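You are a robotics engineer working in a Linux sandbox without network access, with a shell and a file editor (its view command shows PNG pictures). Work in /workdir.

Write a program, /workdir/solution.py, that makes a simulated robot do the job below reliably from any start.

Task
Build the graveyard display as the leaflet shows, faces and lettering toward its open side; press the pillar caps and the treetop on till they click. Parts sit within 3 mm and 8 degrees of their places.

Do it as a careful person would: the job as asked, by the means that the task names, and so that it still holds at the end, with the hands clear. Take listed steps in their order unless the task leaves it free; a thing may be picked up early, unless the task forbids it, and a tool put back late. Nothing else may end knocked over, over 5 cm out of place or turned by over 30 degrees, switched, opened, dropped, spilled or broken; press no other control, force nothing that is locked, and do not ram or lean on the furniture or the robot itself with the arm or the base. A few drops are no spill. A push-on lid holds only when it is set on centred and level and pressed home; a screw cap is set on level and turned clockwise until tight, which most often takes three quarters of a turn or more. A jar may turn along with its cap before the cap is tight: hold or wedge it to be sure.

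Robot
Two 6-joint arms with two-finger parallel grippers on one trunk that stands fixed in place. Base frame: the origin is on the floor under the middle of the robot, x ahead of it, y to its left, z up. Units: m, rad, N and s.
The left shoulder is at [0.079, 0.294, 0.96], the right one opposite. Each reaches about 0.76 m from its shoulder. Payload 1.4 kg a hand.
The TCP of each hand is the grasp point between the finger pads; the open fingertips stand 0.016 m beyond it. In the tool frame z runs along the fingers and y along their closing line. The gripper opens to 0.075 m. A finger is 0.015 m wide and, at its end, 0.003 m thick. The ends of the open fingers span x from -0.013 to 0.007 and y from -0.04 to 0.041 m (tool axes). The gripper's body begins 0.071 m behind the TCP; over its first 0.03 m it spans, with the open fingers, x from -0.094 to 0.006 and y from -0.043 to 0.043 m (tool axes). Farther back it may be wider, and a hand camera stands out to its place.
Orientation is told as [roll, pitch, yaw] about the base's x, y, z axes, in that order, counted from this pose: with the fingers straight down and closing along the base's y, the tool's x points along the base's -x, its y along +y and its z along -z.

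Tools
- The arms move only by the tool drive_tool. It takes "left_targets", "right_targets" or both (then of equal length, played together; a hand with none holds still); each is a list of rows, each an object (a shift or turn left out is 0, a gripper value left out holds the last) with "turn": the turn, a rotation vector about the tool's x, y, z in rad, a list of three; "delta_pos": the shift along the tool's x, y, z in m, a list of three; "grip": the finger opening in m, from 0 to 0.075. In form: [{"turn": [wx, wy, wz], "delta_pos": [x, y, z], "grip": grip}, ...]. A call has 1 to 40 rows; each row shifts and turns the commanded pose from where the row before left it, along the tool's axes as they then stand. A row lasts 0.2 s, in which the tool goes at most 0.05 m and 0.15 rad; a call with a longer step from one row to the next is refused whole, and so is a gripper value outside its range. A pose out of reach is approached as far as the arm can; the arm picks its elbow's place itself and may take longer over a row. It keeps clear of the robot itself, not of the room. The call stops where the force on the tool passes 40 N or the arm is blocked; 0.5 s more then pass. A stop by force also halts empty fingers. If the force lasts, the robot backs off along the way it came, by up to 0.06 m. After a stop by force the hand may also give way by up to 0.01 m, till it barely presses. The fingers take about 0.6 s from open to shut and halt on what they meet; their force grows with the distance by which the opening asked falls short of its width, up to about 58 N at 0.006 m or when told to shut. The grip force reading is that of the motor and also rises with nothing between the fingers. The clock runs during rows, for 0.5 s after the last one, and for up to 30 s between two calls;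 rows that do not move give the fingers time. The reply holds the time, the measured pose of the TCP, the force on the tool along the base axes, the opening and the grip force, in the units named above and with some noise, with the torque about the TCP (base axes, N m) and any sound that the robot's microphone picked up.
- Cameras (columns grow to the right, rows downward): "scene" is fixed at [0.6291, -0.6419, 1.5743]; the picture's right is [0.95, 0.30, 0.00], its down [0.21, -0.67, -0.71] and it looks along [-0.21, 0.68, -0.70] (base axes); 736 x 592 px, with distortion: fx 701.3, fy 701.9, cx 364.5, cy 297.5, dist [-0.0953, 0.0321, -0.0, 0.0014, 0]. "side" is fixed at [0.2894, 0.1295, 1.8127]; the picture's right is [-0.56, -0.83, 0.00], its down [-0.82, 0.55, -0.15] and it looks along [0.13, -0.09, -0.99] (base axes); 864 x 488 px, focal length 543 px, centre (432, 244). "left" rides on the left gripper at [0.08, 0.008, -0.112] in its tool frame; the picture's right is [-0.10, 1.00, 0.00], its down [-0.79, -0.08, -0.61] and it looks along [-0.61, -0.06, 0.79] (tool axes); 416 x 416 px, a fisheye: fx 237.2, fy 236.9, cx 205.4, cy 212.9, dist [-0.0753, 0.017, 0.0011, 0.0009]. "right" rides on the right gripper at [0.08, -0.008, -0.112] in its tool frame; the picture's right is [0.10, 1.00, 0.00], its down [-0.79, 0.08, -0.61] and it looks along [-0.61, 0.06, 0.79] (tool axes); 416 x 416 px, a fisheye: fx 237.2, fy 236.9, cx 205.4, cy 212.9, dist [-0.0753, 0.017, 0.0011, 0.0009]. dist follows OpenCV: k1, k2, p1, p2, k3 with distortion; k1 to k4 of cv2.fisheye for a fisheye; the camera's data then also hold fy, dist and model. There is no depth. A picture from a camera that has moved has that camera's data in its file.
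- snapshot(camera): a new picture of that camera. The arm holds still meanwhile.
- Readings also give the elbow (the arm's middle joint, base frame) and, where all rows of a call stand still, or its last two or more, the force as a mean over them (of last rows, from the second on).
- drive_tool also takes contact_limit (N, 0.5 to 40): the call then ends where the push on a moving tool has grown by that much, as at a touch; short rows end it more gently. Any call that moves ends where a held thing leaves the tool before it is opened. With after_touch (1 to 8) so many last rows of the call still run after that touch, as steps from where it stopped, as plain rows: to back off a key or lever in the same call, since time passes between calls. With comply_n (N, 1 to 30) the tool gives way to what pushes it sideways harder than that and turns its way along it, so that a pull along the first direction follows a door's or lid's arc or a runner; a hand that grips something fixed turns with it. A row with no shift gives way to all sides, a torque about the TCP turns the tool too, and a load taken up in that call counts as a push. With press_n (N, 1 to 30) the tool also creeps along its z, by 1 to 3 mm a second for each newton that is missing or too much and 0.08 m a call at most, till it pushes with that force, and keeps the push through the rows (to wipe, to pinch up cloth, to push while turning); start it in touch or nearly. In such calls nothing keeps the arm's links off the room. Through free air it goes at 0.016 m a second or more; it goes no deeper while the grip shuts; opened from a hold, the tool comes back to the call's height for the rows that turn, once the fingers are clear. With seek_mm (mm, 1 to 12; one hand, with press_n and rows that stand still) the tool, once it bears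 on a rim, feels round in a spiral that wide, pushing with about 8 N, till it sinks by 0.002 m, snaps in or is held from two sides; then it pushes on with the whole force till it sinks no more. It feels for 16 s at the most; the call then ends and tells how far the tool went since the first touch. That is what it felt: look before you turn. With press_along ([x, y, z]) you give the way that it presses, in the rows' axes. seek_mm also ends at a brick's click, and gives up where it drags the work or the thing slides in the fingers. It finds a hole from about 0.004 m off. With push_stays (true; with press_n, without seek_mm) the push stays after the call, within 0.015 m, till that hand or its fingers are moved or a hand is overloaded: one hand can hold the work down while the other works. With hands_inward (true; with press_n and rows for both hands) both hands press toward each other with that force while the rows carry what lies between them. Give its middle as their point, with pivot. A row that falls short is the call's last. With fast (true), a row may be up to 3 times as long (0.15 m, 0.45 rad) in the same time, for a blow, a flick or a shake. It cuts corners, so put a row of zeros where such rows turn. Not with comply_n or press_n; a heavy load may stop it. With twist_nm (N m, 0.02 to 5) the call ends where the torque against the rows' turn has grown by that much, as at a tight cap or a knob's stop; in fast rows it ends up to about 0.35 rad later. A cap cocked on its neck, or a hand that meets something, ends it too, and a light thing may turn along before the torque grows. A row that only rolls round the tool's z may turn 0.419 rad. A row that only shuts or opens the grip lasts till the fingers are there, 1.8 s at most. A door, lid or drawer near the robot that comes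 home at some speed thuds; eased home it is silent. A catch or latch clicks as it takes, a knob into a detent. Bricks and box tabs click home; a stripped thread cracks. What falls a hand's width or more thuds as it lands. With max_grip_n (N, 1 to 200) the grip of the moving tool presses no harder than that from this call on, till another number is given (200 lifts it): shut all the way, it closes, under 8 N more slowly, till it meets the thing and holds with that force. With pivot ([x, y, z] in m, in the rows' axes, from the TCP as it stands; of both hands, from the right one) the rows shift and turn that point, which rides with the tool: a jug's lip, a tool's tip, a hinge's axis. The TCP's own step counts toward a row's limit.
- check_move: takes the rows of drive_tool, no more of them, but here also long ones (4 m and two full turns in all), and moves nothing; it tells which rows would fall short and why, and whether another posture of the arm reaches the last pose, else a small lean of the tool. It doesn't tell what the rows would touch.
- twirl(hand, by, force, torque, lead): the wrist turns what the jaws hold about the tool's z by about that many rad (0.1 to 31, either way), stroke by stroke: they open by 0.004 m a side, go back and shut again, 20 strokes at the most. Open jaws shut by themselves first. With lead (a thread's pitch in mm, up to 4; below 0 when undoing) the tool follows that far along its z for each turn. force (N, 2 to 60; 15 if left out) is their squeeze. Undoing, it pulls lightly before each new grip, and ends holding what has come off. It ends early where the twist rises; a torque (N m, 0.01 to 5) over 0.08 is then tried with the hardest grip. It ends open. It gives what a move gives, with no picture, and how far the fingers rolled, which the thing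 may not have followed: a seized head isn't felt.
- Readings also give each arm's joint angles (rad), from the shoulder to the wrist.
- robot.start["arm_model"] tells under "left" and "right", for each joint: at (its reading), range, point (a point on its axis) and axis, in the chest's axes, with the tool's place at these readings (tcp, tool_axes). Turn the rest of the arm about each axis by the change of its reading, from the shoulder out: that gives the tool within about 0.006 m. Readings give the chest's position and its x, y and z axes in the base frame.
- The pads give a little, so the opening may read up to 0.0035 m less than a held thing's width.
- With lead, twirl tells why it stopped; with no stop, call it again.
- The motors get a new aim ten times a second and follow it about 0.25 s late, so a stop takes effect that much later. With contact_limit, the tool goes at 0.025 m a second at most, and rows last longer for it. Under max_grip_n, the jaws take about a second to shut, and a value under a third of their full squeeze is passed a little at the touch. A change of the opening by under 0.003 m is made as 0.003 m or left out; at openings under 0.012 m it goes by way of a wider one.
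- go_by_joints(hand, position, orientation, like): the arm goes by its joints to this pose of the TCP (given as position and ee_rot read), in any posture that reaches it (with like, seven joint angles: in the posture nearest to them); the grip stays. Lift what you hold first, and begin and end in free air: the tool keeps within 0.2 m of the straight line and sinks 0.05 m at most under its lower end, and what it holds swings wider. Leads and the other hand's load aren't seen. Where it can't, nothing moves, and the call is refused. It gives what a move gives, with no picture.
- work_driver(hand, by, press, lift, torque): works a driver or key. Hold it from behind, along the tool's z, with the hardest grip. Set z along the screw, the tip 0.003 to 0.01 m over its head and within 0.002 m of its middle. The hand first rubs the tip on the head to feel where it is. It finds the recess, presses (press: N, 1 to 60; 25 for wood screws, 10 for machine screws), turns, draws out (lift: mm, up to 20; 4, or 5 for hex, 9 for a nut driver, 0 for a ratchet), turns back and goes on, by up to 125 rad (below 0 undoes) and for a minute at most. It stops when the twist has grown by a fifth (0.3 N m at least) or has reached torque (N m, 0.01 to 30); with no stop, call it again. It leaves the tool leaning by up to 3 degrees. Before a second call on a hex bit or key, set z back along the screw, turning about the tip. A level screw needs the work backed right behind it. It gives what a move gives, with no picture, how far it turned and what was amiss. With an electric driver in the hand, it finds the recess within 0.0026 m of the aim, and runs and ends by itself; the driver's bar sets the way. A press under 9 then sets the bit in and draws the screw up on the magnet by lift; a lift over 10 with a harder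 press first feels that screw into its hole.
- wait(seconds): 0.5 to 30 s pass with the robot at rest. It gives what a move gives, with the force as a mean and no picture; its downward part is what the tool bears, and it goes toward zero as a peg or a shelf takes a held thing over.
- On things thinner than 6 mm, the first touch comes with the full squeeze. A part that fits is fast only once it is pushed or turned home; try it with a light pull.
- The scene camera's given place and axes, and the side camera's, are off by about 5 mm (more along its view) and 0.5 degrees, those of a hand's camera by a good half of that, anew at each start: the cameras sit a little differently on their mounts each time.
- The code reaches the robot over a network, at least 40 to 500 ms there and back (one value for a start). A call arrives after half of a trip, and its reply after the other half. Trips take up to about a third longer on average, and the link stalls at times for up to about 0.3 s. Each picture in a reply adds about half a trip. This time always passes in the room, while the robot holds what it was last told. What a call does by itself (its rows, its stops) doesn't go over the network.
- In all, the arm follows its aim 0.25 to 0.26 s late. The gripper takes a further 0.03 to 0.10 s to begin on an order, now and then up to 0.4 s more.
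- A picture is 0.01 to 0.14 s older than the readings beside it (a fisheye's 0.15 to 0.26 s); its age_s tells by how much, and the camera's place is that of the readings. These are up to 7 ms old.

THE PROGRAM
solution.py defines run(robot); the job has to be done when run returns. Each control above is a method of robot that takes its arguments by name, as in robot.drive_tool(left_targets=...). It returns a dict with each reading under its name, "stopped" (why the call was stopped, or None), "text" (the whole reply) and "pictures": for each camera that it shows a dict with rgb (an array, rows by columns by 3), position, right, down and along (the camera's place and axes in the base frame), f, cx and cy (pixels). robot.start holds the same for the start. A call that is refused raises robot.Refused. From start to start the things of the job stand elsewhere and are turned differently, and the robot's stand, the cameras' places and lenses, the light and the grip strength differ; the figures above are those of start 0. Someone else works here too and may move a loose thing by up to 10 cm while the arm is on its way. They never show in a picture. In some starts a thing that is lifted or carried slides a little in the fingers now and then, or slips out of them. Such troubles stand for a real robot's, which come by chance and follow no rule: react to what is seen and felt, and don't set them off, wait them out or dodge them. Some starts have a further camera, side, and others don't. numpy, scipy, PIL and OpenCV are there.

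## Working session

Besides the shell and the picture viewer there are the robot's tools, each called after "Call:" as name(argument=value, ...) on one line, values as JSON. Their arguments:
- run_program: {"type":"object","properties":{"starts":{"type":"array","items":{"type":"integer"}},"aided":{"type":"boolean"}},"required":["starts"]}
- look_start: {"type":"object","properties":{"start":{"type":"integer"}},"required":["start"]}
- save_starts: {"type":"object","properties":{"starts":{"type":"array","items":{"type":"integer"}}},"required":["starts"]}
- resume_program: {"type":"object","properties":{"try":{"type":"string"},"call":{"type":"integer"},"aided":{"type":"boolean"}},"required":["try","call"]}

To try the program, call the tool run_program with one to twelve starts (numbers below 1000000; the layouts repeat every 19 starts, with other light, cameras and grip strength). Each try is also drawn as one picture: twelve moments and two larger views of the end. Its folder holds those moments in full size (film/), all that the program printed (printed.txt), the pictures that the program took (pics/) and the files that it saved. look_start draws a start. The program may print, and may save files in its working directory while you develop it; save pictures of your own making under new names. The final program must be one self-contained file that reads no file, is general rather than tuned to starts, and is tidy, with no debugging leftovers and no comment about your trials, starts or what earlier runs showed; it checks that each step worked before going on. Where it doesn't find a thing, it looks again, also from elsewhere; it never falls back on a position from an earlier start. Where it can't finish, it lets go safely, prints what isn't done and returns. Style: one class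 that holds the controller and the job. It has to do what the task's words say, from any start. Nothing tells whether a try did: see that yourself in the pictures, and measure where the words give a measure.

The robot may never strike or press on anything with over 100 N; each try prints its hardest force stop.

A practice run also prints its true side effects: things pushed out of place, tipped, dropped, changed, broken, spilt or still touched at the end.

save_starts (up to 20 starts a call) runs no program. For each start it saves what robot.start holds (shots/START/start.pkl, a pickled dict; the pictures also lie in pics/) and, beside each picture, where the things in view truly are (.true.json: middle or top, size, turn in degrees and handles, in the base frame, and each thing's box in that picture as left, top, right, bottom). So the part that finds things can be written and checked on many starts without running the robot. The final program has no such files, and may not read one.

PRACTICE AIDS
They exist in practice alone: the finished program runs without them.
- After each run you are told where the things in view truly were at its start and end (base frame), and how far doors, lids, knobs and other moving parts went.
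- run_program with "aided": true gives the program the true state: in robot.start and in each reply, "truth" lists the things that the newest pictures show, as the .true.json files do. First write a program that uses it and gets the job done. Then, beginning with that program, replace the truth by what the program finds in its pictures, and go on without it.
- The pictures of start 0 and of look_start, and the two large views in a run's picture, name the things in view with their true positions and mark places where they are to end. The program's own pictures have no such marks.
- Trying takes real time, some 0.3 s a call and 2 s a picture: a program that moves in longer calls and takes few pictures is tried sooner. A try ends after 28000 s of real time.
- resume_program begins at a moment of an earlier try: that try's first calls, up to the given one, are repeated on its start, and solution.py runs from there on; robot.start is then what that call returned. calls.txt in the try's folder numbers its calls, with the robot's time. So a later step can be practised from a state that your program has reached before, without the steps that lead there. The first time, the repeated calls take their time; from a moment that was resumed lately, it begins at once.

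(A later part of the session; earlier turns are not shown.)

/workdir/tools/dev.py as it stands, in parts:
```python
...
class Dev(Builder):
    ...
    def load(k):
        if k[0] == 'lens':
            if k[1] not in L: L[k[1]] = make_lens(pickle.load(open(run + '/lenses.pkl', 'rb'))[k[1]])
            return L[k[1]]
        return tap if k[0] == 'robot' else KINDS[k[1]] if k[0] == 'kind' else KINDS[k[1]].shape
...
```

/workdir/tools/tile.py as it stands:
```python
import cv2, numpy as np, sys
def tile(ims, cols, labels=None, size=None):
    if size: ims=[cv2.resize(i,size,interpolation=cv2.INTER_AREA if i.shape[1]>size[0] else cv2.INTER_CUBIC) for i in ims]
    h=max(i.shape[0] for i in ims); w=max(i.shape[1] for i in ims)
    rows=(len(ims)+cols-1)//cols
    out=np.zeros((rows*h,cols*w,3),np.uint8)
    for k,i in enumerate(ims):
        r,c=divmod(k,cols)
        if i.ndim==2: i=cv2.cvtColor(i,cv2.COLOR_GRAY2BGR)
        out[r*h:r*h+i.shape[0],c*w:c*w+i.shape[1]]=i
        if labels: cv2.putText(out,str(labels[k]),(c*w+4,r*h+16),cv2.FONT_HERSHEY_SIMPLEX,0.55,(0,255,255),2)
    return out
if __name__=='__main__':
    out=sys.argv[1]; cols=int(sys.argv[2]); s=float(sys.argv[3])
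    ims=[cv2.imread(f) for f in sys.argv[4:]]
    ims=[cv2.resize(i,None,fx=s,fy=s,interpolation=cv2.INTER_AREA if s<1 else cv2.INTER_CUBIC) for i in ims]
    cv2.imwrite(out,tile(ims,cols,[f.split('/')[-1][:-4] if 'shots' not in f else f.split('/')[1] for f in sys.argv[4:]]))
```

```bash
cd /workdir && cat src/e_core.py
```

```text
# ---------------------------------------------------------------- the controller and the job

class Builder:
    """Builds the graveyard display. One filter estimates the arms' flaws and the places of all things."""

    def __init__(self, robot):
        self.robot = robot
        self.covariance = np.zeros((0, 0))
        self.frames = []
        self.seated = {}
        self.reserved = []
        self.chance = np.random.default_rng(0)
        self.arms = [self.add_arm("left", 1), self.add_arm("right", -1)]
        self.things = [self.add_thing(KINDS[name]) for name in ("rack", "stand", "leaflet", "plinth")]
        self.rack, self.stand, self.leaflet, self.plinth = self.things
        self.parts = [self.add_thing(seat.kind) for seat in SEATS]
        self.things += self.parts
        self.read(robot.start)

    # ------------------------------------------------------------ estimation

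    def add_state(self, covariance):
        first = len(self.covariance)
        self.covariance = block_diag(self.covariance, covariance)
        return slice(first, len(self.covariance))

    def add_frame(self, parent, place, spreads):
        frame = Record(slot=self.add_state(np.diag(np.square(spreads))), parent=parent, place=place)
        self.frames.append(frame)
        return frame

    def add_arm(self, name, side):
        start = self.robot.start
        angles = np.array(start[name + "_joint angles"])[JOINT_READINGS]
        arm = Record(slot=self.add_state(np.diag(FLAW_SPREADS ** 2)), name=name, side=side, flaws=FLAW_MEANS.copy(),
                     angles=angles, command=angles, doubt=0.3, way=np.zeros(6), bias=np.zeros(3), held=None,
                     lens=make_lens(start["pictures"][name]), table=None, parked=False, pinch=None)
        arm.root = self.add_frame(None, nudged(arm_root(side), np.array([0, 0, 0, 0, -0.011, 0])),
                                  [1 * MM, 1 * MM, 3 * MM, 0.007, 0.007, 0.001])
        arm.camera = self.add_frame(arm, CAMERA_MOUNTS[side], [3.5 * MM, 3.5 * MM, 4.5 * MM, 0.005, 0.005, 0.005])
        return arm

    def add_thing(self, kind):
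        thing = self.add_frame(None, np.eye(4), np.zeros(6))
        thing.kind, thing.shape, thing.lost, thing.faced = kind, kind.shape, True, False
        return thing

    def locate(self, frame):
        """The pose of a frame (of an arm: its tool) in the room, and how it depends on the filter's state."""
        if frame is None:
            return np.eye(4), np.zeros((6, len(self.covariance)))
        if hasattr(frame, "angles"):
            table = flaw_table(frame.side, frame.angles, frame.way)
            joints = arm_frames(frame.side, frame.angles + table @ frame.flaws)
            parent, local, own = frame.root, joints[6], arm_jacobian(frame.side, joints) @ table
        else:
            parent, local, own = frame.parent, frame.place, np.eye(6)
        base, jacobian = self.locate(parent)
        place = base @ local
        jacobian = lever(place[:3, 3] - base[:3, 3]) @ jacobian
        jacobian[:, frame.slot] = both(base[:3, :3]) @ own
        return place, jacobian

    def where(self, frame):
        return self.locate(frame)[0]

    def relate(self, origin, frame):
        """Like locate, but as seen from another frame."""
        base, base_jacobian = self.locate(origin)
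        place, jacobian = self.locate(frame)
        return (inverse(base) @ place,
                both(base[:3, :3].T) @ (jacobian - lever(place[:3, 3] - base[:3, 3]) @ base_jacobian))

    def attach(self, thing, parent):
        thing.place, jacobian = self.relate(parent, thing)
        thing.parent = parent
        self.covariance[thing.slot] = jacobian @ self.covariance
        self.covariance[:, thing.slot] = self.covariance @ jacobian.T

    def loosen(self, thing, spreads, about=None):
        """Allow that a thing has moved by so much (mm and degrees), turning about a point in its parent's frame."""
        back = lever(np.zeros(3) if about is None else thing.place[:3, 3] - about)
        self.covariance[thing.slot, thing.slot] += back @ np.diag(np.square(np.multiply(spreads, UNITS))) @ back.T

    def reset(self, thing, parent, place, spreads, about=None):
        thing.parent, thing.place, thing.lost = parent, place, False
        self.covariance[thing.slot] = self.covariance[:, thing.slot] = 0
        self.loosen(thing, spreads, about)

    def fuse(self, sightings):
        """Take in sightings: each gives evidence on the pose of a frame as seen from its origin."""
        information = block_diag(*[s.information for s in sightings])
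        total = np.zeros(len(self.covariance))
        for _ in range(3):
            relations = [self.relate(s.origin, s.frame) for s in sightings]
            jacobian = np.vstack([r[1] for r in relations])
            pull = np.concatenate([s.pull + s.information @ difference(s.place, r[0])
                                   for s, r in zip(sightings, relations)])
            shared = self.covariance @ jacobian.T
            gain = shared @ np.linalg.inv(np.eye(len(pull)) + information @ jacobian @ shared)
            step = gain @ (pull + information @ jacobian @ total) - total
            total += step
            for arm in self.arms:
                arm.flaws += step[arm.slot]
            for frame in self.frames:
                frame.place = nudged(frame.place, step[frame.slot])
            if np.abs(step).max() < 0.003:
                break
        self.covariance -= gain @ information @ shared.T
        self.covariance = (self.covariance + self.covariance.T) / 2

    # ------------------------------------------------------------ readings and motion

    def read(self, reply):
        for arm in self.arms:
            name = arm.name + "_"
            angles = np.array(reply[name + "joint angles"])[JOINT_READINGS]
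            arm.position = np.array(reply[name + "position"]) - arm_root(arm.side)[:3, 3]
            frames = arm_frames(arm.side, angles)
            slope = arm_jacobian(arm.side, frames)[:3]
            angles = angles + slope.T @ np.linalg.solve(slope @ slope.T + 0.01 * np.eye(3),
                                                        arm.position - arm.bias - frames[6, :3, 3])
            change = angles - arm.angles
            if np.abs(change).max() > 0.003 or norm(slope @ change) > 0.4 * MM:
                arm.way = np.where(np.abs(change) > 0.003, np.sign(change), arm.way)
                arm.angles = angles
                self.wander(arm, np.exp(-norm(change) / 0.6))
            arm.gap = reply[name + "finger_gap"]
            arm.squeeze = reply[name + "grip_force"]
            arm.force = np.array(reply.get(name + "mean force") or reply[name + "ft_force"])

    def wander(self, arm, kept):
        own = slice(arm.slot.start, arm.slot.start + 6)
        arm.flaws[:6] *= kept
        self.covariance[own] *= kept
        self.covariance[:, own] *= kept
        self.covariance[own, own] += np.diag((1 - kept * kept) * FLAW_SPREADS[:6] ** 2)

    def readings_for(self, arm, tool, way):
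        """The joint readings at which the tool truly has this pose."""
        q = solve_arm(arm.side, inverse(arm.root.place) @ tool)[0]
        return q - flaw_table(arm.side, q - arm.flaws[6:12], way) @ arm.flaws

    def send(self, arm, commands, grip=None, **options):
        """Drive through commanded joint angles, one row each."""
        poses = [arm_frames(arm.side, q)[6] for q in [arm.command] + list(commands)]
        steps = [inverse(a) @ b for a, b in zip(poses, poses[1:])]
        rows = [{"delta_pos": step[:3, 3].round(7).tolist(), "turn": turn_vector(step[:3, :3]).round(7).tolist()}
                for step in steps]
        if grip is not None:
            rows[0]["grip"] = float(grip)
        reply = self.robot.drive_tool(**{arm.name + "_targets": rows}, **options)
        arm.command = commands[-1]
        self.read(reply)
        return reply

    def follow(self, arm, path, rest=0, free=True, **options):
        """Move along joint readings, one row each, leading each joint by its friction.

        The end of a free move shows how far the command that the robot holds has drifted."""
        way = np.sign(arm.command - arm.angles)
        commands, before, run = [], arm.angles, np.zeros(6)
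        for i, q in enumerate(path):
            ahead = path[min(i + 2, len(path) - 1)] - before
            way = np.where(np.abs(ahead) > 0.002, np.sign(ahead), way)
            run = np.where(way * (q - before) >= 0, run, 0) + q - before
            commands.append(q + way * JOINT_LAG)
            before = q
        commands = self.paced(arm, commands) + commands[-1:] * rest
        for first in range(0, len(commands), 40):
            reply = self.send(arm, commands[first:first + 40], **options)
            self.note("reply", reply)
            if reply["stopped"] or "out of reach" in reply["text"]:
                arm.command, arm.doubt = arm.angles + arm.way * JOINT_LAG, 1.0
                if arm.held and "left the tool" in reply["text"]:
                    self.attach(arm.held, None)
                    self.lose(arm.held)
                    arm.held = None
                    raise RuntimeError("a part slipped out of the fingers")
                return reply
        if free:
            arm.command = arm.command + arm.doubt * (np.abs(run) > 0.04) * (arm.angles - path[-1])
            arm.doubt = max(0.25, 0.6 * arm.doubt)
        return reply

    @staticmethod
    def paced(arm, commands):
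        """The commands, with others put in where a step is too long for a row."""
        out = [arm.command]
        for q in commands:
            start = out[-1]
            for count in range(1, 99):
                between = np.linspace(start, q, count + 1)
                poses = [arm_frames(arm.side, b)[6] for b in between]
                steps = np.array([difference(a, b) for a, b in zip(poses, poses[1:])])
                if np.linalg.norm(steps[:, :3], axis=1).max() < 0.045 and np.linalg.norm(steps[:, 3:], axis=1).max() < 0.14:
                    break
            out += list(between[1:])
        return out[1:]

    def swing(self, arm, tool, rest=0, **options):
        """Move the tool to a pose, all joints evenly."""
        goal = self.readings_for(arm, tool, np.zeros(6))
        goal = self.readings_for(arm, tool, np.sign(goal - arm.angles))
        return self.follow(arm, [goal], rest, **options)

    def glide(self, arm, tool, rows=4, rest=0, **options):
        """Move the tool to a pose in a straight line, easing in."""
        start = self.where(arm)
        step = difference(tool, start)
        way = np.sign(self.readings_for(arm, tool, arm.way) - arm.angles)
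        shares = np.sin(np.linspace(0, np.pi / 2, rows + 1)[1:])
        return self.follow(arm, [self.readings_for(arm, nudged(start, k * step), way) for k in shares], rest, **options)

    def land(self, arm, tool, point, lift, rest=1):
        """Come down on a pose from a little off it, turning about a point on the way.

        Every joint then moves enough for its friction to act alike each time."""
        goal = solve_arm(arm.side, inverse(arm.root.place) @ tool)[0]
        axes = joint_axes(arm.side, arm.root.place @ arm_frames(arm.side, goal))[3:]
        starts = np.array([shifted(turned_about(tool, point, 1.8 * DEG * np.dot(signs, axes)), lift)
                           for signs in product((-1, 1), repeat=3)])
        postures, strain = self.strain(arm, starts)
        moving = np.minimum(np.abs(postures - goal) / JOINT_LAG, 3).min(1)
        if self.where(arm)[2, 3] < tool[2, 3]:
            self.glide(arm, shifted(self.where(arm), 0.7 * lift), 2, free=False)
        self.glide(arm, starts[np.argmax(moving - 0.2 * np.minimum(strain, 50))], 3, free=False)
        self.glide(arm, tool, 8, rest, free=False)

    def press(self, arm, angles, force, point):
        """Command what makes the joints' springs push with this force at a point of the tool."""
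        frames = arm.root.place @ arm_frames(arm.side, self.posture(arm))
        torques = (lever(point - frames[6, :3, 3]) @ arm_jacobian(arm.side, frames))[:3].T @ force
        goal = angles + torques / JOINT_STIFFNESS
        reply = self.send(arm, self.paced(arm, np.linspace(arm.command, goal, 4)[1:]) + [goal] * 2)
        if reply["stopped"]:
            arm.command, arm.doubt = arm.angles, 1.0
        return reply

    def set_grip(self, arm, gap, **options):
        return self.send(arm, [arm.command], grip=gap, **options)

    # ------------------------------------------------------------ seeing

    def snapshot(self, arm):
        picture = self.robot.snapshot(camera=arm.name)["pictures"][arm.name]
        tool = inverse(arm_root(arm.side)) @ given_pose(picture) @ inverse(CAMERA_MOUNTS[arm.side])
        arm.angles, arm.bias = solve_arm(arm.side, tool)[0], arm.position - tool[:3, 3]
        view = self.blank_view(arm, self.where(arm.camera), arm.gap + 1.2 * MM * bool(arm.held))
        view.image = picture["rgb"].astype(np.float32)
        if arm.table is None:
            arm.table = table_tone(view.image, view.usable)
        view.table, view.traits = arm.table, traits_of(view.image, arm.table)
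        view.bare = likeness(view.traits, 0).astype(np.float32)
        return view

    @staticmethod
    def blank_view(arm, camera, gap):
        lens, tool = arm.lens, inverse(arm.camera.place)
        palm = draw(lens, [Record(shape=PALM, place=tool)], (0, 0, lens.width, lens.height), False)[1][0]
        return Record(arm=arm, lens=lens, pose=camera, hand=Record(shape=hand_shape(arm.side, gap), place=tool, prior=None),
                      usable=lens.usable & (cv2.dilate((palm > 0).astype(np.uint8), np.ones((15, 15))) == 0))

    def scene(self, view, without=()):
        """The hand and all known bodies, in the camera's frame."""
        bodies = [(thing.shape, self.where(thing)) for thing in self.things if not thing.lost and thing not in without]
        bodies += [(BEAM, np.eye(4))] + ([(OPEN_TABLE, np.eye(4))] if self.rack.lost else [(BENCH, self.where(self.rack))])
        return [view.hand] + [Record(shape=shape, place=inverse(view.pose) @ place) for shape, place in bodies]

    def study_hand(self, view):
        """Find how the camera sits on the hand from the fingers in its picture."""
        arm, place = view.arm, view.hand.place
        hand = Record(shape=view.hand.shape, place=place, prior=(place, np.diag(np.array([0.004] * 3 + [0.005] * 3) ** -2)),
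                      roughness=lambda _: np.diag(np.array([0.5 * MM] * 3 + [0.003] * 3) ** 2))
        match(view, [hand], (40, 150, 390, 370), [5, 5, 4, 3, 2, 2, 1, 1, 0, 0, 0])
        self.fuse([sighting(arm.camera, arm, **vars(hand.evidence))])
        view.hand.place = inverse(arm.camera.place)

    def fit(self, view, thing):
        """Fit one thing's model to a view, starting from what the filter expects."""
        arm, lens = view.arm, view.lens
        expected, jacobian = self.relate(arm.camera, thing)
        spread = jacobian @ self.covariance @ jacobian.T + np.diag(np.array([0.3 * MM] * 3 + [0.003] * 3) ** 2)
        values, vectors = np.linalg.eigh(spread)
        steps, place = (vectors * np.sqrt(values)).T, expected
        doubt = max(np.abs(to_pixels(lens, apply(nudged(place, step), thing.shape.frame))
                           - to_pixels(lens, apply(place, thing.shape.frame))).mean() for step in steps)
        if doubt > 3.5:
            steps = steps @ (both(view.pose[:3, :3]) @ lever(place[:3, :3] @ thing.shape.middle)).T
            place = inverse(view.pose) @ climb([view], thing.kind.dots, (view.pose @ place)[None], steps, self.chance, 90)[0]
            doubt = 2 + 0.05 * doubt
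        box = pixel_box(lens, apply(place, thing.shape.frame), 8 + 4 * doubt)
        if box is None:
            return None
        own, scenery = list(thing.shape.solids), []
        for other in self.things:
            if other.parent is thing and not other.lost:
                own += moved(other.shape.solids, other.place)
            elif other is not thing and not other.lost:
                seen = inverse(view.pose) @ self.where(other)
                if pixel_box(lens, apply(seen, other.shape.frame), 0, box):
                    scenery += moved(other.shape.solids, seen)
        body = Record(shape=model(moved(own, np.eye(4))), place=place, prior=(expected, np.linalg.inv(2 * spread)),
                      roughness=lambda place: model_spread(thing, place))
        bodies = [body, view.hand] + ([Record(shape=model(scenery), place=np.eye(4), prior=None)] if scenery else [])
        copy = match(view, bodies, box, [level for level in (6, 4, 4, 3, 2, 2, 1.5) if level < 2.5 * doubt] + [1, 0.5, 0, 0])
        mine = (copy.spread.get(1, 0) > 0.3) & view.usable[box[1]:box[3], box[0]:box[2]]
        if mine.sum() < 30:
            return None
        found = sighting(arm.camera, thing, **vars(body.evidence))
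        gain, covered, _ = support([view], thing.kind.dots, (view.pose @ body.place)[None])[:, 0]
        step = difference(body.place, expected)
        found.copy, found.backing = copy, gain / (covered + 1)
        found.misfit = float(np.mean(np.log1p(copy.misfit[mine] / 6)))
        found.surprise = float(np.sqrt(step @ np.linalg.solve(spread, step)))
        return found

    def track(self, view, thing, slack, about=None):
        """Update a thing's pose from a view, allowing for a move by the slack if need be. Tells whether it is there."""
        view.pose = self.where(view.arm.camera)
        expect(view, self.scene(view, self.parts + [thing]))
        found = self.fit(view, thing)
        if found and (found.misfit > 0.8 or found.surprise > 4.5 or found.backing < -0.1):
            self.loosen(thing, slack, about)
            found = self.fit(view, thing)
        self.note("track", view, thing, found)
        if found and found.misfit < 0.9 and found.backing > -0.1:
            self.fuse([found])
            view.pose = self.where(view.arm.camera)
            return True
        return False

    def in_sight(self, view, thing):
        """How many pixels of a thing the view should show, as last expected."""
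        return 0 if thing.lost else support([view], thing.kind.dots, self.where(thing)[None])[1, 0]

    def notice_gaps(self, view):
        """Count parts as lost if the view shows the bare ground in their places."""
        expect(view, self.scene(view, self.parts))
        for thing in self.parts:
            if not thing.lost and thing is not view.arm.held:
                gain, covered, _ = support([view], thing.kind.dots, self.where(thing)[None])[:, 0]
                if gain < -0.62 * covered - 15:
                    self.note("gap", thing, gain, covered)
                    self.lose(thing)

    def lose(self, thing):
        thing.lost, thing.faced = True, False
        self.seated = {name: other for name, other in self.seated.items() if other is not thing}

    def note(self, *what):
        pass
```

```bash
cd /workdir && cat src/f_plan.py src/g_handle.py
```

```text
    # ------------------------------------------------------------ planning

    def obstacles(self, without=()):
        """All that an arm must keep clear of, but for the table's top and the other arm."""
        out = [make_obstacle(BEAM, np.eye(4), 0.02)]
        if not self.rack.lost:
            out.append(make_obstacle(FURNITURE, self.where(self.rack), 0.005))
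        return out + [make_obstacle(thing.kind.bulk, self.where(thing), 0.005 if thing.kind.name == "leaflet" else 0.0)
                      for thing in self.things if thing not in without and not thing.lost]

    def other(self, arm):
        return self.arms[arm is self.arms[0]]

    def arm_obstacle(self, arm):
        middles, radii = self.arm_balls(arm, self.posture(arm)[None], arm.gap, False)
        corners = middles[:, 0].T[:, None] + radii[:, None, None] * np.vstack([np.eye(3), -np.eye(3)])
        return make_obstacle(model([solid(corners.reshape(-1, 3) / MM, "hand")]), np.eye(4), 0.03)

    @staticmethod
    def posture(arm):
        return arm.angles + flaw_table(arm.side, arm.angles, arm.way) @ arm.flaws

    @staticmethod
    def arm_balls(arm, postures, gap, fine, load=None):
        frames = arm.root.place @ arm_frames(arm.side, postures)
        groups = LINK_BALLS + [(6, hand_balls([arm.side], gap, fine))]
        if load is not None:
            groups.append((6, np.c_[load, np.zeros(len(load))]))
        return (np.concatenate([carried(frames[:, link], balls) for link, balls in groups], 2),
                np.concatenate([balls[:, 3] for _, balls in groups]).astype(np.float32))

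    def room_for(self, arm, postures, gap, obstacles, fine=True, load=None, horizon=0.012):
        """The room that the arm has in each posture. The fingertips may come closer to the table than to things."""
        middles, radii = self.arm_balls(arm, postures, gap, fine, load)
        over_table = (middles[2] - radii - TABLE + np.where(radii > 0, 0, 4 * MM * fine)).min(1)
        from_root = (np.hypot(*(middles[:2, :, 13:] - arm.root.place[:2, 3, None, None])) - radii[13:] - 0.085).min(1)
        return np.min([over_table, from_root, clearance(middles, radii, obstacles, horizon)], 0)

    @staticmethod
    def strain(arm, tools):
        """Postures for tool poses, and a cost that grows without bound toward the ends of the arm's range."""
        postures, spare = solve_arm(arm.side, inverse(arm.root.place) @ tools)
        margin = np.minimum(postures - JOINT_LOW - np.maximum(arm.flaws[6:12], 0),
                            JOINT_HIGH - postures + np.minimum(arm.flaws[6:12], 0)).min(-1)
        with np.errstate(divide="ignore"):
            cost = 0.05 / np.maximum(margin - 0.03, 0) + 0.08 / np.sqrt(np.maximum(spare - 0.5 * MM, 0))
        return postures, cost

    def make_station(self, grasps, place, care=1.0, extra=0.0, source=False, rise=STAND_OFF):
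        """A pose at which a thing is taken up or put down, with hopeful costs of all grasps of both arms there."""
        tools = place @ grasps.tools
        hopeful = (np.abs((place @ grasps.held)[..., 2, 1]) < 0.3) & (tools[..., 2, 2] < -0.15) & (source | ~grasps.leaning)
        tools = tools[hopeful]
        lowest = np.min([tools[:, 2] @ point - radius for point, radius in (
            ((0.0885, 0, -0.123, 1), 0.02), ((-0.097, 0, -0.065, 1), 0.008), ((0, 0, 0.015, 1), 0))], 0)
        shared = (grasps.costs[hopeful] + extra + care * 2.5 * (1 + tools[:, 2, 2]) + np.where(lowest < TABLE, np.inf, 0)
                  + 12 * np.abs((place @ grasps.held)[..., 2, 1][hopeful]))
        costs = np.full((2,) + hopeful.shape, np.inf, np.float32)
        for row, arm in zip(costs, self.arms):
            row[hopeful] = shared + care * self.strain(arm, tools)[1]
        return Record(place=place, costs=costs, checked=np.isinf(costs), best=costs.min(2), settles=None, rise=rise)

    def check_station(self, station, grasps, index, beyond, obstacles):
        """Replace the most promising hopeful costs of one arm at a station by true ones."""
        arm = self.arms[index]
        promise = np.where(station.checked[index], np.inf, station.costs[index] + beyond[:, None]).ravel()
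        chosen = np.argsort(promise)[:40]
        families, variants = np.unravel_index(chosen[np.isfinite(promise[chosen])], grasps.costs.shape)
        for opening in np.unique(grasps.openings[families, variants]):
            at = tuple(k[grasps.openings[families, variants] == opening] for k in (families, variants))
            tools = station.place @ grasps.tools[at]
            ways = [tools] + [way for k in (0.4, 1) for way in (tools @ pose(-Z * k * STAND_OFF), pose(Z * k * station.rise) @ tools)]
            postures, strain = self.strain(arm, np.array(ways))
            room = self.room_for(arm, postures.reshape(-1, 6), opening, obstacles).reshape(len(ways), -1).min(0)
            with np.errstate(divide="ignore"):
                station.costs[index][at] += 3 * MM / np.maximum(room - 0.7 * MM, 0) - 0.26 + 0.2 * (strain.max(0) - strain[0])
            station.checked[index][at] = True
        station.best = station.costs.min(2)

    def free_spots(self, thing, obstacles):
        """Roomy spots on the table: one near each arm and one between them."""
        grid = np.stack(np.meshgrid(np.arange(-0.08, 0.48, 0.01), np.arange(-0.205, 0.05, 0.01), [0.008]), -1)
        points = apply(self.where(self.rack), grid.reshape(-1, 3))
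        room = clearance(points.T[..., None], np.zeros(1), obstacles + self.reserved, 0.07) - thing.shape.radius
        spots = []
        for wish in ((0.42, 0.2), (0.42, -0.2), (0.38, 0.0)):
            score = np.where(room > 0.008, room - 0.2 * np.linalg.norm(points[:, :2] - wish, axis=1), -np.inf)
            for spot in spots:
                score[np.linalg.norm(points[:, :2] - spot, axis=1) < 0.05] = -np.inf
            if np.isfinite(score.max()):
                spots.append(points[score.argmax(), :2])
        return spots

    def stopovers(self, thing, grasps, obstacles):
        """Stations on the table where the thing can be set down and taken anew."""
        kind, stations = thing.kind, []
        now = self.where(thing)[2, :3]
        ups = [] if kind.name == "fence" else [Z, now] if now[2] < 0.9 and thing.parent is None else [Z]
        if now[2] < -0.5 or thing is self.arms[0].held or thing is self.arms[1].held:
            ups += kind.rests[1:] if ups else []
        for x, y in self.free_spots(thing, obstacles):
            for up in ups:
                for yaw in np.arange(0, 360 / kind.turns if up is Z else 360, 30) * DEG:
                    stations.append(self.make_station(grasps, resting(thing.shape, rot_z(yaw) @ turn(least_turn(up, Z)), x, y), 0.5))
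                if up is Z and now[2] < 0.5 and kind.rights:
                    upright = stations[-1]
                    for yaw in np.arange(0, 360, 30) * DEG:
                        for lean in np.array([X, Y][:1 if kind.turns == ROUND else 2]) * kind.rights * DEG:
                            stations.append(self.make_station(grasps, resting(thing.shape, rot_z(yaw) @ turn(lean), x, y), 0.5, 1.0))
                            stations[-1].settles = upright
        return stations

    def plan(self, thing, goals, rise=STAND_OFF, direct=True, grasps=None):
        """The first move of the cheapest way to bring a thing to one of the goal poses, or None."""
        grasps = grasps or grasp_table(thing.kind)
        obstacles = self.obstacles([thing])
        source = self.make_station(grasps, self.where(thing), 0.5, source=True)
        ends = [self.make_station(grasps, goal, rise=rise) for goal in goals]
        move = self.cheapest(grasps, source, [], ends, True, obstacles) if direct else None
        if move is None or move.cost > 7:
            stops = self.stopovers(thing, grasps, obstacles)
            move = self.cheapest(grasps, source, stops, ends, direct, obstacles) or move
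        return move

    def cheapest(self, grasps, source, stops, ends, direct, obstacles):
        for _ in range(60):
            layers = [(ends, np.zeros(len(ends)))]
            onward = [np.min([end.best for end in ends], 0)]
            for _ in range(3 if stops else 0):
                layers.append((stops, np.array([((stop.settles or stop).best + onward[-1]).min() + 2 for stop in stops])))
                onward.append(np.min([stop.best + value for stop, value in zip(*layers[-1])], 0))
            totals = [(source.best + cost).min() if direct or level else np.inf for level, cost in enumerate(onward)]
            if not np.isfinite(min(totals)):
                return None
            station, moves, sure = source, [], True
            for level in range(int(np.argmin(totals)), -1, -1):
                index, family = np.unravel_index((station.best + onward[level]).argmin(), station.best.shape)
                stations, values = layers[level]
                target = stations[np.argmin([other.best[index, family] for other in stations] + values)]
                taking, putting = (s.costs[index, family].argmin() for s in (station, target))
                moves.append(Record(arm=self.arms[index], cost=min(totals), final=level == 0, width=grasps.widths[family],
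                                    spot=grasps.spots[family], grasp=grasps.tools[family, taking],
                                    held=grasps.held[family, taking], opening=grasps.openings[family, taking],
                                    leaning=grasps.leaning[taking], goal=target.place,
                                    tool=target.place @ grasps.tools[family, putting]))
                for one, variant, beyond in ((station, taking, onward[level]), (target, putting, station.best)):
                    if not one.checked[index, family, variant]:
                        sure = False
                        self.check_station(one, grasps, index, beyond[index], obstacles)
                station = target.settles or target
            if sure:
                return moves[0]
        return None

    def route(self, arm, goal, gap):
        """Postures that lead to the goal posture clear of everything, or None."""
        obstacles, start = self.obstacles([arm.held]) + [self.arm_obstacle(self.other(arm))], self.posture(arm)
        load = apply(arm.held.place, arm.held.kind.points) if arm.held else None
        weights = np.array([0.5, 0.5, 0.4, 0.25, 0.2, 0.08])

        def room(postures):
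            return self.room_for(arm, postures, gap, obstacles, False, load, 0.03)

        share, lift, fold = self.chance.random((3, 90, 1))
        share = np.clip(2 * share - 0.5, 0, 1)
        nodes = (start + share * (goal - start) + lift ** 2 * [0, -0.9, 0, 0, 0, 0]
                 + (1.3 * fold - 0.3) * lift * [0, -0.4, 0.9, -0.6, 0, 0])
        nodes[60:] += self.chance.normal(size=(30, 6)) * [0.2, 0.1, 0.1, 0.3, 0.3, 0.4]
        nodes = np.clip(nodes, JOINT_LOW + 0.12, JOINT_HIGH - 0.12)
        nodes = np.vstack([start, goal, nodes[room(nodes) > 0.02]])
        at_ends = room(nodes[:2])
        lengths = np.linalg.norm((nodes[:, None] - nodes) * weights, axis=-1)
        costs, checked = lengths + 0.04, set()
        for _ in range(150):
            total, before = shortest_path(costs, indices=1, return_predecessors=True)
            if total[0] > 100:
                return None
            path = [0]
            while path[-1] != 1:
                path.append(before[path[-1]])
            legs = [leg for leg in zip(path, path[1:]) if leg not in checked]
            if not legs:
                return nodes[path]
            for a, b in legs:
                postures = np.linspace(nodes[a], nodes[b], int(lengths[a, b] / 0.012) + 2)
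                from_ends = np.linalg.norm((postures[:, None] - nodes[:2]) * weights, axis=-1)
                wanted = np.minimum(0.028, (at_ends + 0.35 * from_ends).min(1))
                lack = np.max(wanted - room(postures))
                costs[a, b] = costs[b, a] = costs[a, b] + (1000 if lack > max(0.3 * at_ends.min(), 0.002) + 0.003 else 15 * max(lack, 0))
                checked |= {(a, b), (b, a)}
        return None

    # ------------------------------------------------------------ handling

    def travel(self, arm, tool, gap=None, rest=0):
        """Bring the tool to a pose by a clear route, setting the fingers on the way."""
        goal = solve_arm(arm.side, inverse(arm.root.place) @ tool)[0]
        postures = self.route(arm, goal, arm.gap if gap is None else gap)
        if postures is None:
            raise RuntimeError("no clear route")
        path, before = [], arm.angles
        for posture in postures[1:]:
            q = posture - arm.flaws[6:12]
            q = posture - flaw_table(arm.side, q, np.sign(q - before)) @ arm.flaws
            rows = int(np.max(np.abs(q - before) / [0.05, 0.06, 0.07, 0.1, 0.1, 0.1])) + 2
            path += [before + (q - before) * (0.5 - 0.5 * np.cos(np.pi * k / rows)) for k in range(1, rows + 1)]
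            before = q
        arm.parked = False
        self.follow(arm, path, rest, **({} if gap is None else {"grip": gap}))
        if norm(self.where(arm)[:3, 3] - tool[:3, 3]) > 0.012:
            raise RuntimeError("the arm did not get through")

    def park(self, arm):
        if not arm.parked:
            self.travel(arm, pose((0.28, 0.45 * arm.side, 0.98), hand_turn(0, 15 * DEG)))
            arm.parked = True

    def take(self, thing, move):
        """Pinch a thing as the move says and lift it."""
        arm = move.arm
        self.park(self.other(arm))
        expected = self.where(thing)
        self.travel(arm, expected @ move.grasp @ pose(-Z * STAND_OFF), move.opening, 3)
        self.loosen(thing, (0.5, 0.5, 0, 0, 0, 1))
        if not self.track(self.snapshot(arm), thing, (6, 6, 0.3, 0.5, 0.5, 10)):
            thing.lost = True
            raise RuntimeError(f"the {thing.kind.name} is not where it was")
        tool = self.where(thing) @ move.grasp
        for _ in range(3):
            self.glide(arm, tool @ pose(-Z * 0.55 * STAND_OFF), 2)
            self.glide(arm, tool, 6, 1, free=False)
            self.note("landed", difference(self.where(arm), tool), arm)
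            if norm(self.where(arm)[:3, 3] - tool[:3, 3]) < 2 * MM:
                break
        self.set_grip(arm, 0)
        self.note("grip", arm, move)
        if not -4.5 * MM < arm.gap - move.width < (12 if move.leaning else 4) * MM:
            self.release(arm, move.opening)
            raise RuntimeError(f"the fingers did not get the {thing.kind.name}")
        self.attach(thing, arm)
        held = thing.place @ move.held
        middle = apply(held, move.spot)
        thing.place = shifted(turned_about(thing.place, middle, least_turn(held[:3, 1], Y)), -Y * middle[1])
        settled = thing.slot.start + np.array([1, 3, 5])
        self.covariance[settled] = self.covariance[:, settled] = 0
        arm.held, arm.pinch = thing, middle * [1, 0, 1]
        self.loosen(thing, (0.3, 0.25, 0.3, 0.7, 1, 0.7), arm.pinch)
        self.glide(arm, shifted(self.where(arm), Z * STAND_OFF), 5, 3)
        self.track_held(self.snapshot(arm))

    def release(self, arm, gap):
        """Let go and draw the hand back along its fingers."""
        if arm.held:
            self.attach(arm.held, None)
            arm.held = None
        self.set_grip(arm, gap)
        self.glide(arm, self.where(arm) @ pose(-Z * STAND_OFF), 4, 3)

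    def track_held(self, view):
        arm = view.arm
        self.loosen(arm.held, (0.15, 0.03, 0.15, 0.1, 0.3, 0.1), arm.pinch)
        return self.track(view, arm.held, (1, 0.1, 3, 0.5, 4, 0.5), arm.pinch)

    def put_down(self, thing, move):
        """Set the held thing on the table."""
        arm = move.arm
        goal = move.tool @ inverse(move.held)
        self.travel(arm, shifted(goal, Z * 0.03) @ inverse(thing.place))
        self.glide(arm, shifted(goal, -Z * 0.5 * MM) @ inverse(thing.place), 6, 1, free=False)
        self.release(arm, move.opening)
        self.loosen(thing, (1.5, 1.5, 1, 3, 3, 4))
        thing.lost = not self.track(self.snapshot(arm), thing, (6, 6, 1, 5, 5, 10))

    def seat_pose(self, seat):
        """Where a seat truly is, given how the parts that carry it stand."""
        plinth = self.where(self.plinth)
        place = plinth @ seat.place
        tops = [apply(self.where(self.seated[name]), (0, 0, 0.06)) for name in seat.on]
        if tops:
            place[:2, 3] = np.mean(tops, 0)[:2]
        if len(tops) == 2:
            place[:3, :3] = rot_z(np.arctan2(*(tops[1] - tops[0])[1::-1]))
        return place

    def sight_seat(self, arm, seat):
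        view = self.snapshot(arm)
        self.loosen(self.plinth, (0.15, 0.15, 0, 0, 0, 0.1))
        if not self.track(view, self.plinth, (5, 5, 0, 0, 0, 3)):
            self.plinth.lost = True
            raise RuntimeError("the plinth is not where it was")
        for name in seat.on:
            self.loosen(self.seated[name], (0.1, 0.1, 0, 0.15, 0.15, 0.3))
            self.track(view, self.seated[name], (0.3, 0.3, 0.3, 2, 2, 2))
        self.note("held", view, arm.held, self.fit(view, arm.held))

    def likely_gap(self, thing, seat, misses):
        """The shift from the seat that is most likely to fit, given the tool poses that did not."""
        slope = both(self.where(self.plinth)[:3, :3]) @ self.relate(self.plinth, thing)[1]
        spread = (slope @ self.covariance @ slope.T)[:2, :2]
        grid = np.stack(np.meshgrid(*[np.arange(-24, 25) * 0.25 * MM] * 2), -1)
        belief = 0
        for share, wider in ((0.7, spread + np.eye(2) * (0.35 * MM) ** 2), (0.3, 6 * spread + np.eye(2) * (0.8 * MM) ** 2)):
            belief += share / np.sqrt(np.linalg.det(wider)) * np.exp(-0.5 * np.sum(grid @ np.linalg.inv(wider) * grid, -1))
        middle = self.seat_pose(seat)[:2, 3]
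        for miss in misses:
            tried = (self.where(self.plinth) @ miss @ thing.place)[:2, 3] - middle
            belief *= 1 - 0.6 * np.exp(-0.5 * np.sum((grid - tried) ** 2, -1) / (0.55 * MM) ** 2)
        return np.r_[grid.reshape(-1, 2)[blurred(belief, 2.5).argmax()], 0]

    def insert(self, thing, seat, move):
        """Lower the held thing into its seat. Where it meets the rim, lift it and try again."""
        arm = move.arm
        spin = pose(rotation=move.goal[:3, :3].T @ (move.tool @ inverse(move.held))[:3, :3])
        spin = pose(rotation=rot_z(wrap(yaw_of(move.goal) - yaw_of(self.seat_pose(seat))))) @ spin

        def tool(height, aside=np.zeros(3)):
            return shifted(self.seat_pose(seat) @ spin, aside + Z * height) @ inverse(thing.place)

        def offset():
            return self.where(thing)[:3, 3] - self.seat_pose(seat)[:3, 3]

        def bottom(height):
            return self.seat_pose(seat)[:3, 3] + Z * height

        rim, lift = seat.depth, Z * 12 * MM
        self.travel(arm, tool(rim + HOVER))
        trim, gain, misses = np.zeros(3), 0.8, []
        for attempt in range(18):
            looking = attempt % 9 == 0
            height = rim + (7 if looking else 0.5) * MM
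            aside = self.likely_gap(thing, seat, misses)
            self.land(arm, tool(height, aside - trim), bottom(height), lift, 3 if looking else 1)
            error = (offset() - aside - Z * height) * [1, 1, looking]
            self.note("hover", offset(), aside, seat, arm)
            trim, gain = trim + gain * error, max(0.3, gain / (1 + gain))
            if looking:
                self.sight_seat(arm, seat)
            elif norm(error) < 1.8 * MM:
                misses.append(self.relate(self.plinth, arm)[0])
                self.glide(arm, shifted(self.where(arm), -Z * (offset()[2] - max(rim - 7 * MM, -2 * MM))), 4, 1, free=False)
                misses.append(self.relate(self.plinth, arm)[0])
                self.note("try", offset(), aside, seat, arm)
                if seat.clicks:
                    if self.click(thing, seat, arm, offset):
                        return
                elif offset()[2] < rim - 3 * MM:
                    self.glide(arm, shifted(self.where(arm), -Z * (offset()[2] + 4 * MM)), 3 + int(offset()[2] / 0.008), 1, free=False)
                    self.note("down", offset(), aside, seat, arm)
                    if offset()[2] < 3 * MM:
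                        return
                    self.glide(arm, shifted(self.where(arm), Z * (rim + 3 * MM - offset()[2])), 3, free=False)
                elif len(misses) <= 2:
                    touching = self.relate(self.plinth, thing)[0]
                    touching[2, 3] += rim - 0.7 * MM - offset()[2]
                    self.fuse([sighting(self.plinth, thing, touching, np.diag([0, 0, (0.7 * MM) ** -2, 0, 0, 0]))])
        self.glide(arm, tool(rim + HOVER), 3)
        raise RuntimeError(f"the {seat.name} does not go in")

    def click(self, thing, seat, arm, offset):
        """Press ever harder on a part that sits on its peg. Tells whether it clicked on."""
        if offset()[2] > seat.depth - 1.5 * MM:
            return False
        point, start = self.where(thing)[:3, 3], arm.angles
        for force in (6, 11, 16, 21, 26, 32):
            reply = self.press(arm, start, -Z * force, point)
            self.note("press", force, offset() / MM, arm.force, extra(reply), self.err(thing))
            clicked = "snap" in reply["text"] or "click" in reply["text"]
            if clicked or reply["stopped"]:
                break
        self.press(arm, arm.angles, np.zeros(3), point)
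        self.note("relieved", offset() / MM, arm.force)
        return clicked

    def place(self, thing, seat, move):
        arm = move.arm
        self.insert(thing, seat, move)
        self.release(arm, move.width + OPENING)
        self.attach(thing, self.plinth)
        spin = wrap(yaw_of(thing.place) - yaw_of(seat.place), 2 * np.pi / thing.kind.turns)
        self.reset(thing, self.plinth, seat.place @ pose(rotation=rot_z(yaw_of(thing.place) - yaw_of(seat.place) - spin * (seat.kind.name != "treetop"))),
                   (0.3, 0.3, 0.3, 1, 1, 2))
        view = self.snapshot(arm)
        self.track(view, self.plinth, (5, 5, 0, 0, 0, 3))
        self.track(view, thing, (3, 3, 5, 6, 6, 6))
        self.note("placed", thing, seat)
        self.seated[seat.name] = thing

    def seat_goals(self, seat):
        yaws = np.arange(0, 360, 15) * DEG if seat.kind.name == "treetop" else [0]
        return [self.seat_pose(seat) @ pose(rotation=rot_z(yaw)) for yaw in yaws]

    def fill(self, seat):
        """Make the next move toward filling a seat."""
        loose = [thing for thing in self.things if thing.kind is seat.kind and thing not in self.seated.values()]
        for thing in sorted(loose, key=lambda thing: self.where(thing)[0, 3]):
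            move = self.plan(thing, self.seat_goals(seat), seat.depth + HOVER)
            self.note("plan", thing, seat, move)
            if move:
                self.take(thing, move)
                if move.final:
                    self.place(thing, seat, move)
                else:
                    self.put_down(thing, move)
                return
        raise RuntimeError(f"no way to bring the {seat.name} to its place")
```

```bash
cd /workdir && cat tools/mont.py tools/last.py tools/brief.py tools/mk.sh; python tools/mont.py 032_start0 'pics/0[2-5][0-9]_left.png'; cat runs/032_start0/calls.txt | cut -c1-120 | tail -32
```

```text
import sys; sys.path.insert(0,'/workdir/tools')
from tile import tile; import cv2,glob,os
d=sys.argv[1]; fs=[f for p in sys.argv[2:] for f in sorted(glob.glob(f'/workdir/runs/{d}/{p}*.png'))]
ims=[cv2.imread(f) for f in fs]; W,H=(660,240) if len(fs)>4 else (1300,330)
ims=[cv2.resize(i,None,fx=min(W/i.shape[1],H/i.shape[0]),fy=min(W/i.shape[1],H/i.shape[0]),interpolation=cv2.INTER_AREA) for i in ims]
cv2.imwrite('/workdir/tmp/a.png',tile(ims,2 if len(fs)>4 else 1,[os.path.basename(f)[:-4] for f in fs]))
import cv2,glob,sys,os
sys.path.insert(0,'/workdir/tools'); from tile import tile
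d=sorted(os.listdir('/workdir/runs'))[-1] if len(sys.argv)<3 else sys.argv[2]; n=int(sys.argv[1])
fs=sorted(glob.glob(f'/workdir/runs/{d}/pics/*.png'))[-n:]
ims=[cv2.resize(cv2.imread(f)[::-1,::-1][130:330,110:310],None,fx=1.7,fy=1.7,interpolation=cv2.INTER_CUBIC) for f in fs]
cv2.imwrite('/workdir/tmp/a.png',tile([(255*(i/255.)**.65).astype('uint8') for i in ims],4))
import sys,re
for d in sys.argv[1:]:
    n=0; print('==',d)
    for l in open(f'/workdir/runs/{d}/printed.txt'):
        l=re.sub(' +',' ',l.rstrip()); w=l.split()
        if len(w)<2: continue
        if w[1]=='try': n+=1
        elif w[1]=='PLAN': n=0; print(l[:110])
        elif w[1]=='down': print('  ',n,'tries',re.sub('aside.*F','F',l))
        elif w[1] in('FAILED','!','truth'): print('  ',n,l[:140])
#!/bin/bash
cd /workdir; (echo "import os; os.environ['OPENBLAS_NUM_THREADS']='1'"; cat src/[a-y]_*.py tools/dev.py $1) > /workdir/solution.py; python -m pyflakes solution.py 2>/dev/null | grep -i undefined; python -c "import ast;ast.parse(open('/workdir/solution.py').read())"
10 15.9 s drive_tool
11 16.1 s snapshot
12 19.6 s drive_tool
13 19.7 s snapshot
14 24.4 s drive_tool
15 24.5 s snapshot
16 25.9 s drive_tool
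17 28.4 s drive_tool
18 28.5 s snapshot
19 29.7 s drive_tool
20 31.9 s drive_tool
21 32.2 s snapshot
22 34.8 s drive_tool
23 35.8 s drive_tool
24 37.9 s drive_tool
25 38.1 s snapshot
26 43.5 s drive_tool
27 43.6 s snapshot
28 45.0 s drive_tool
29 47.6 s drive_tool
30 47.8 s snapshot
31 49.5 s drive_tool
32 49.7 s snapshot
33 51.9 s drive_tool
34 52.1 s snapshot
35 53.8 s drive_tool
36 54.0 s snapshot
37 55.8 s drive_tool
38 56.0 s snapshot
39 56.9 s drive_tool
40 58.8 s drive_tool
41 58.9 s snapshotTraceback (most recent call last):
  File "/workdir/tools/mont.py", line 6, in <module>
    cv2.imwrite('/workdir/tmp/a.png',tile(ims,2 if len(fs)>4 else 1,[os.path.basename(f)[:-4] for f in fs]))
                                     ~~~~^^^^^^^^^^^^^^^^^^^^^^^^^^^^^^^^^^^^^^^^^^^^^^^^^^^^^^^^^^^^^^^^^^
  File "/workdir/tools/tile.py", line 4, in tile
    h=max(i.shape[0] for i in ims); w=max(i.shape[1] for i in ims)
ValueError: max() iterable argument is empty
```

View /workdir/tmp/a.png

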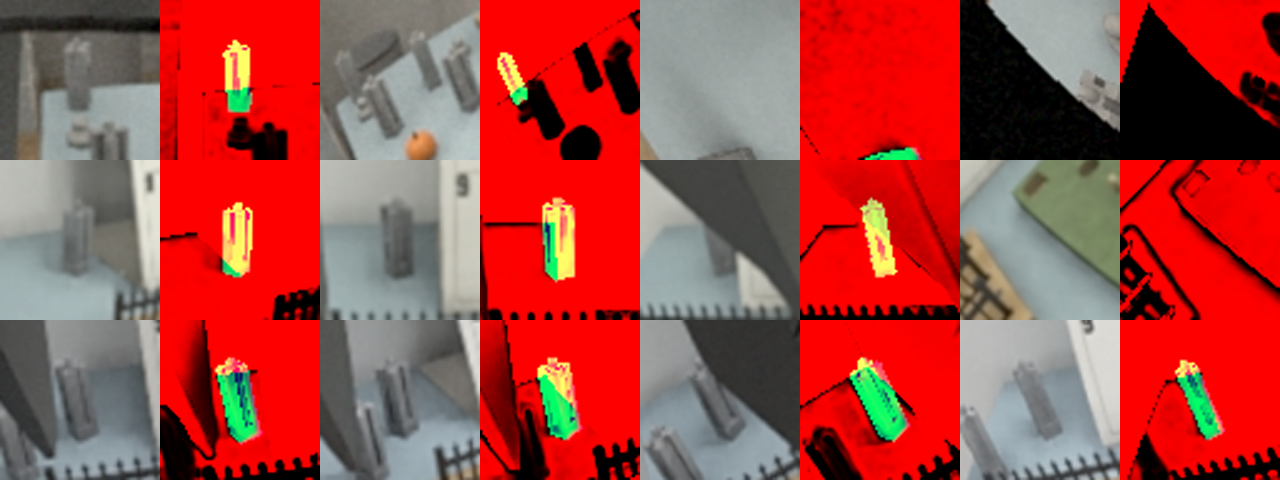

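```bash
cd /workdir && python tools/last.py 11 032_start0
```

```text
(no output)
```

View /workdir/tmp/a.png

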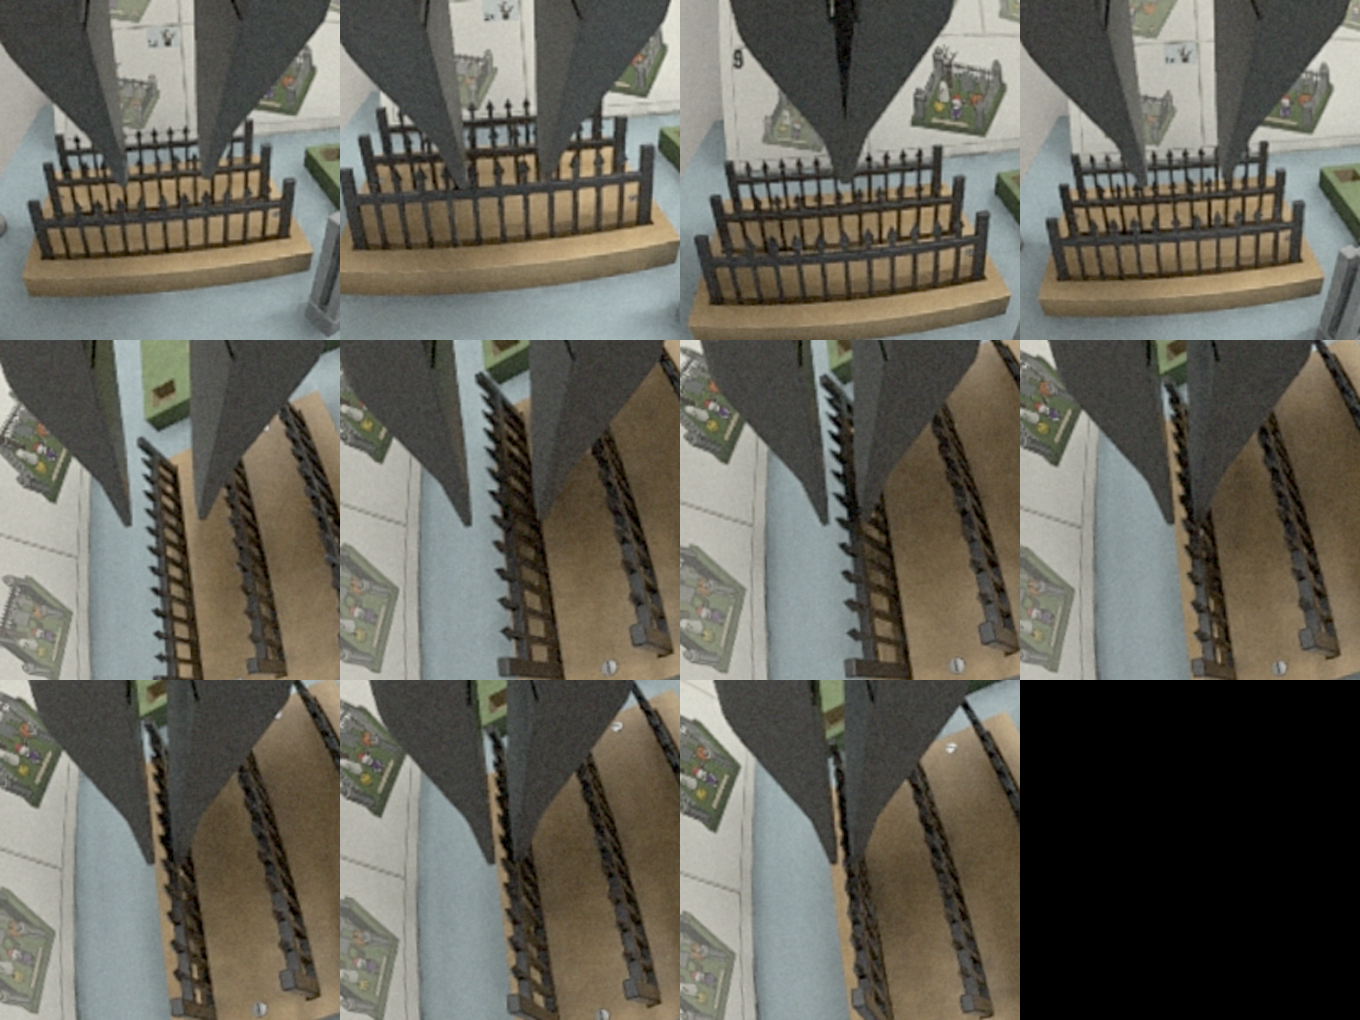

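```bash
cd /workdir && for f in 037 040 042 044 047 050; do python -c "
import json;d=json.load(open('runs/032_start0/pics/${f}_left.json'));print('$f',d['position'],d['along'])"; done; ls runs/032_start0 runs/032_start0/film; tail -c 3600 runs/032_start0/printed.txt | grep -v '^$' | tail -3
```

```text
037 [0.579, 0.3477, 0.8758] [0.3603, -0.6402, -0.6784]
040 [0.5804, 0.3476, 0.8776] [0.3643, -0.6393, -0.6773]
042 [0.5774, 0.344, 0.883] [0.3399, -0.6345, -0.6942]
044 [0.5775, 0.3472, 0.8834] [0.3394, -0.6385, -0.6907]
047 [0.5779, 0.3439, 0.8891] [0.3266, -0.6443, -0.6915]
050 [0.5783, 0.3446, 0.8992] [0.2887, -0.6536, -0.6997]
runs/032_start0:
003_plinth.png
005_plinth.png
007_plinth.png
009_plinth.png
011_plinth.png
013_plinth.png
015_fence.png
015_rack.png
027_fence.png
027_rack.png
calls.txt
film
film.png
lenses.pkl
pics
printed.txt
solution.py
state_0013.pkl
state_0025.pkl

runs/032_start0/film:
00_0s.png
01_6s.png
02_13s.png
03_20s.png
04_26s.png
05_32s.png
06_32s.png
07_38s.png
08_43s.png
09_50s.png
10_56s.png
11_59s.png
38 truth [([0.631, 0.255, 0.771], [0.125, 0.004, 0.044]), ([0.597, 0.255, 0.766], [0.125, 0.004, 0.044]), ([0.562, 0.255, 0.766], [0.125, 0.004, 0.044])]
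39 gap 0.0058 57.8
41 truth [([0.628, 0.253, 0.777], [0.125, 0.004, 0.044]), ([0.597, 0.255, 0.766], [0.125, 0.004, 0.044]), ([0.562, 0.255, 0.766], [0.125, 0.004, 0.044])]
```

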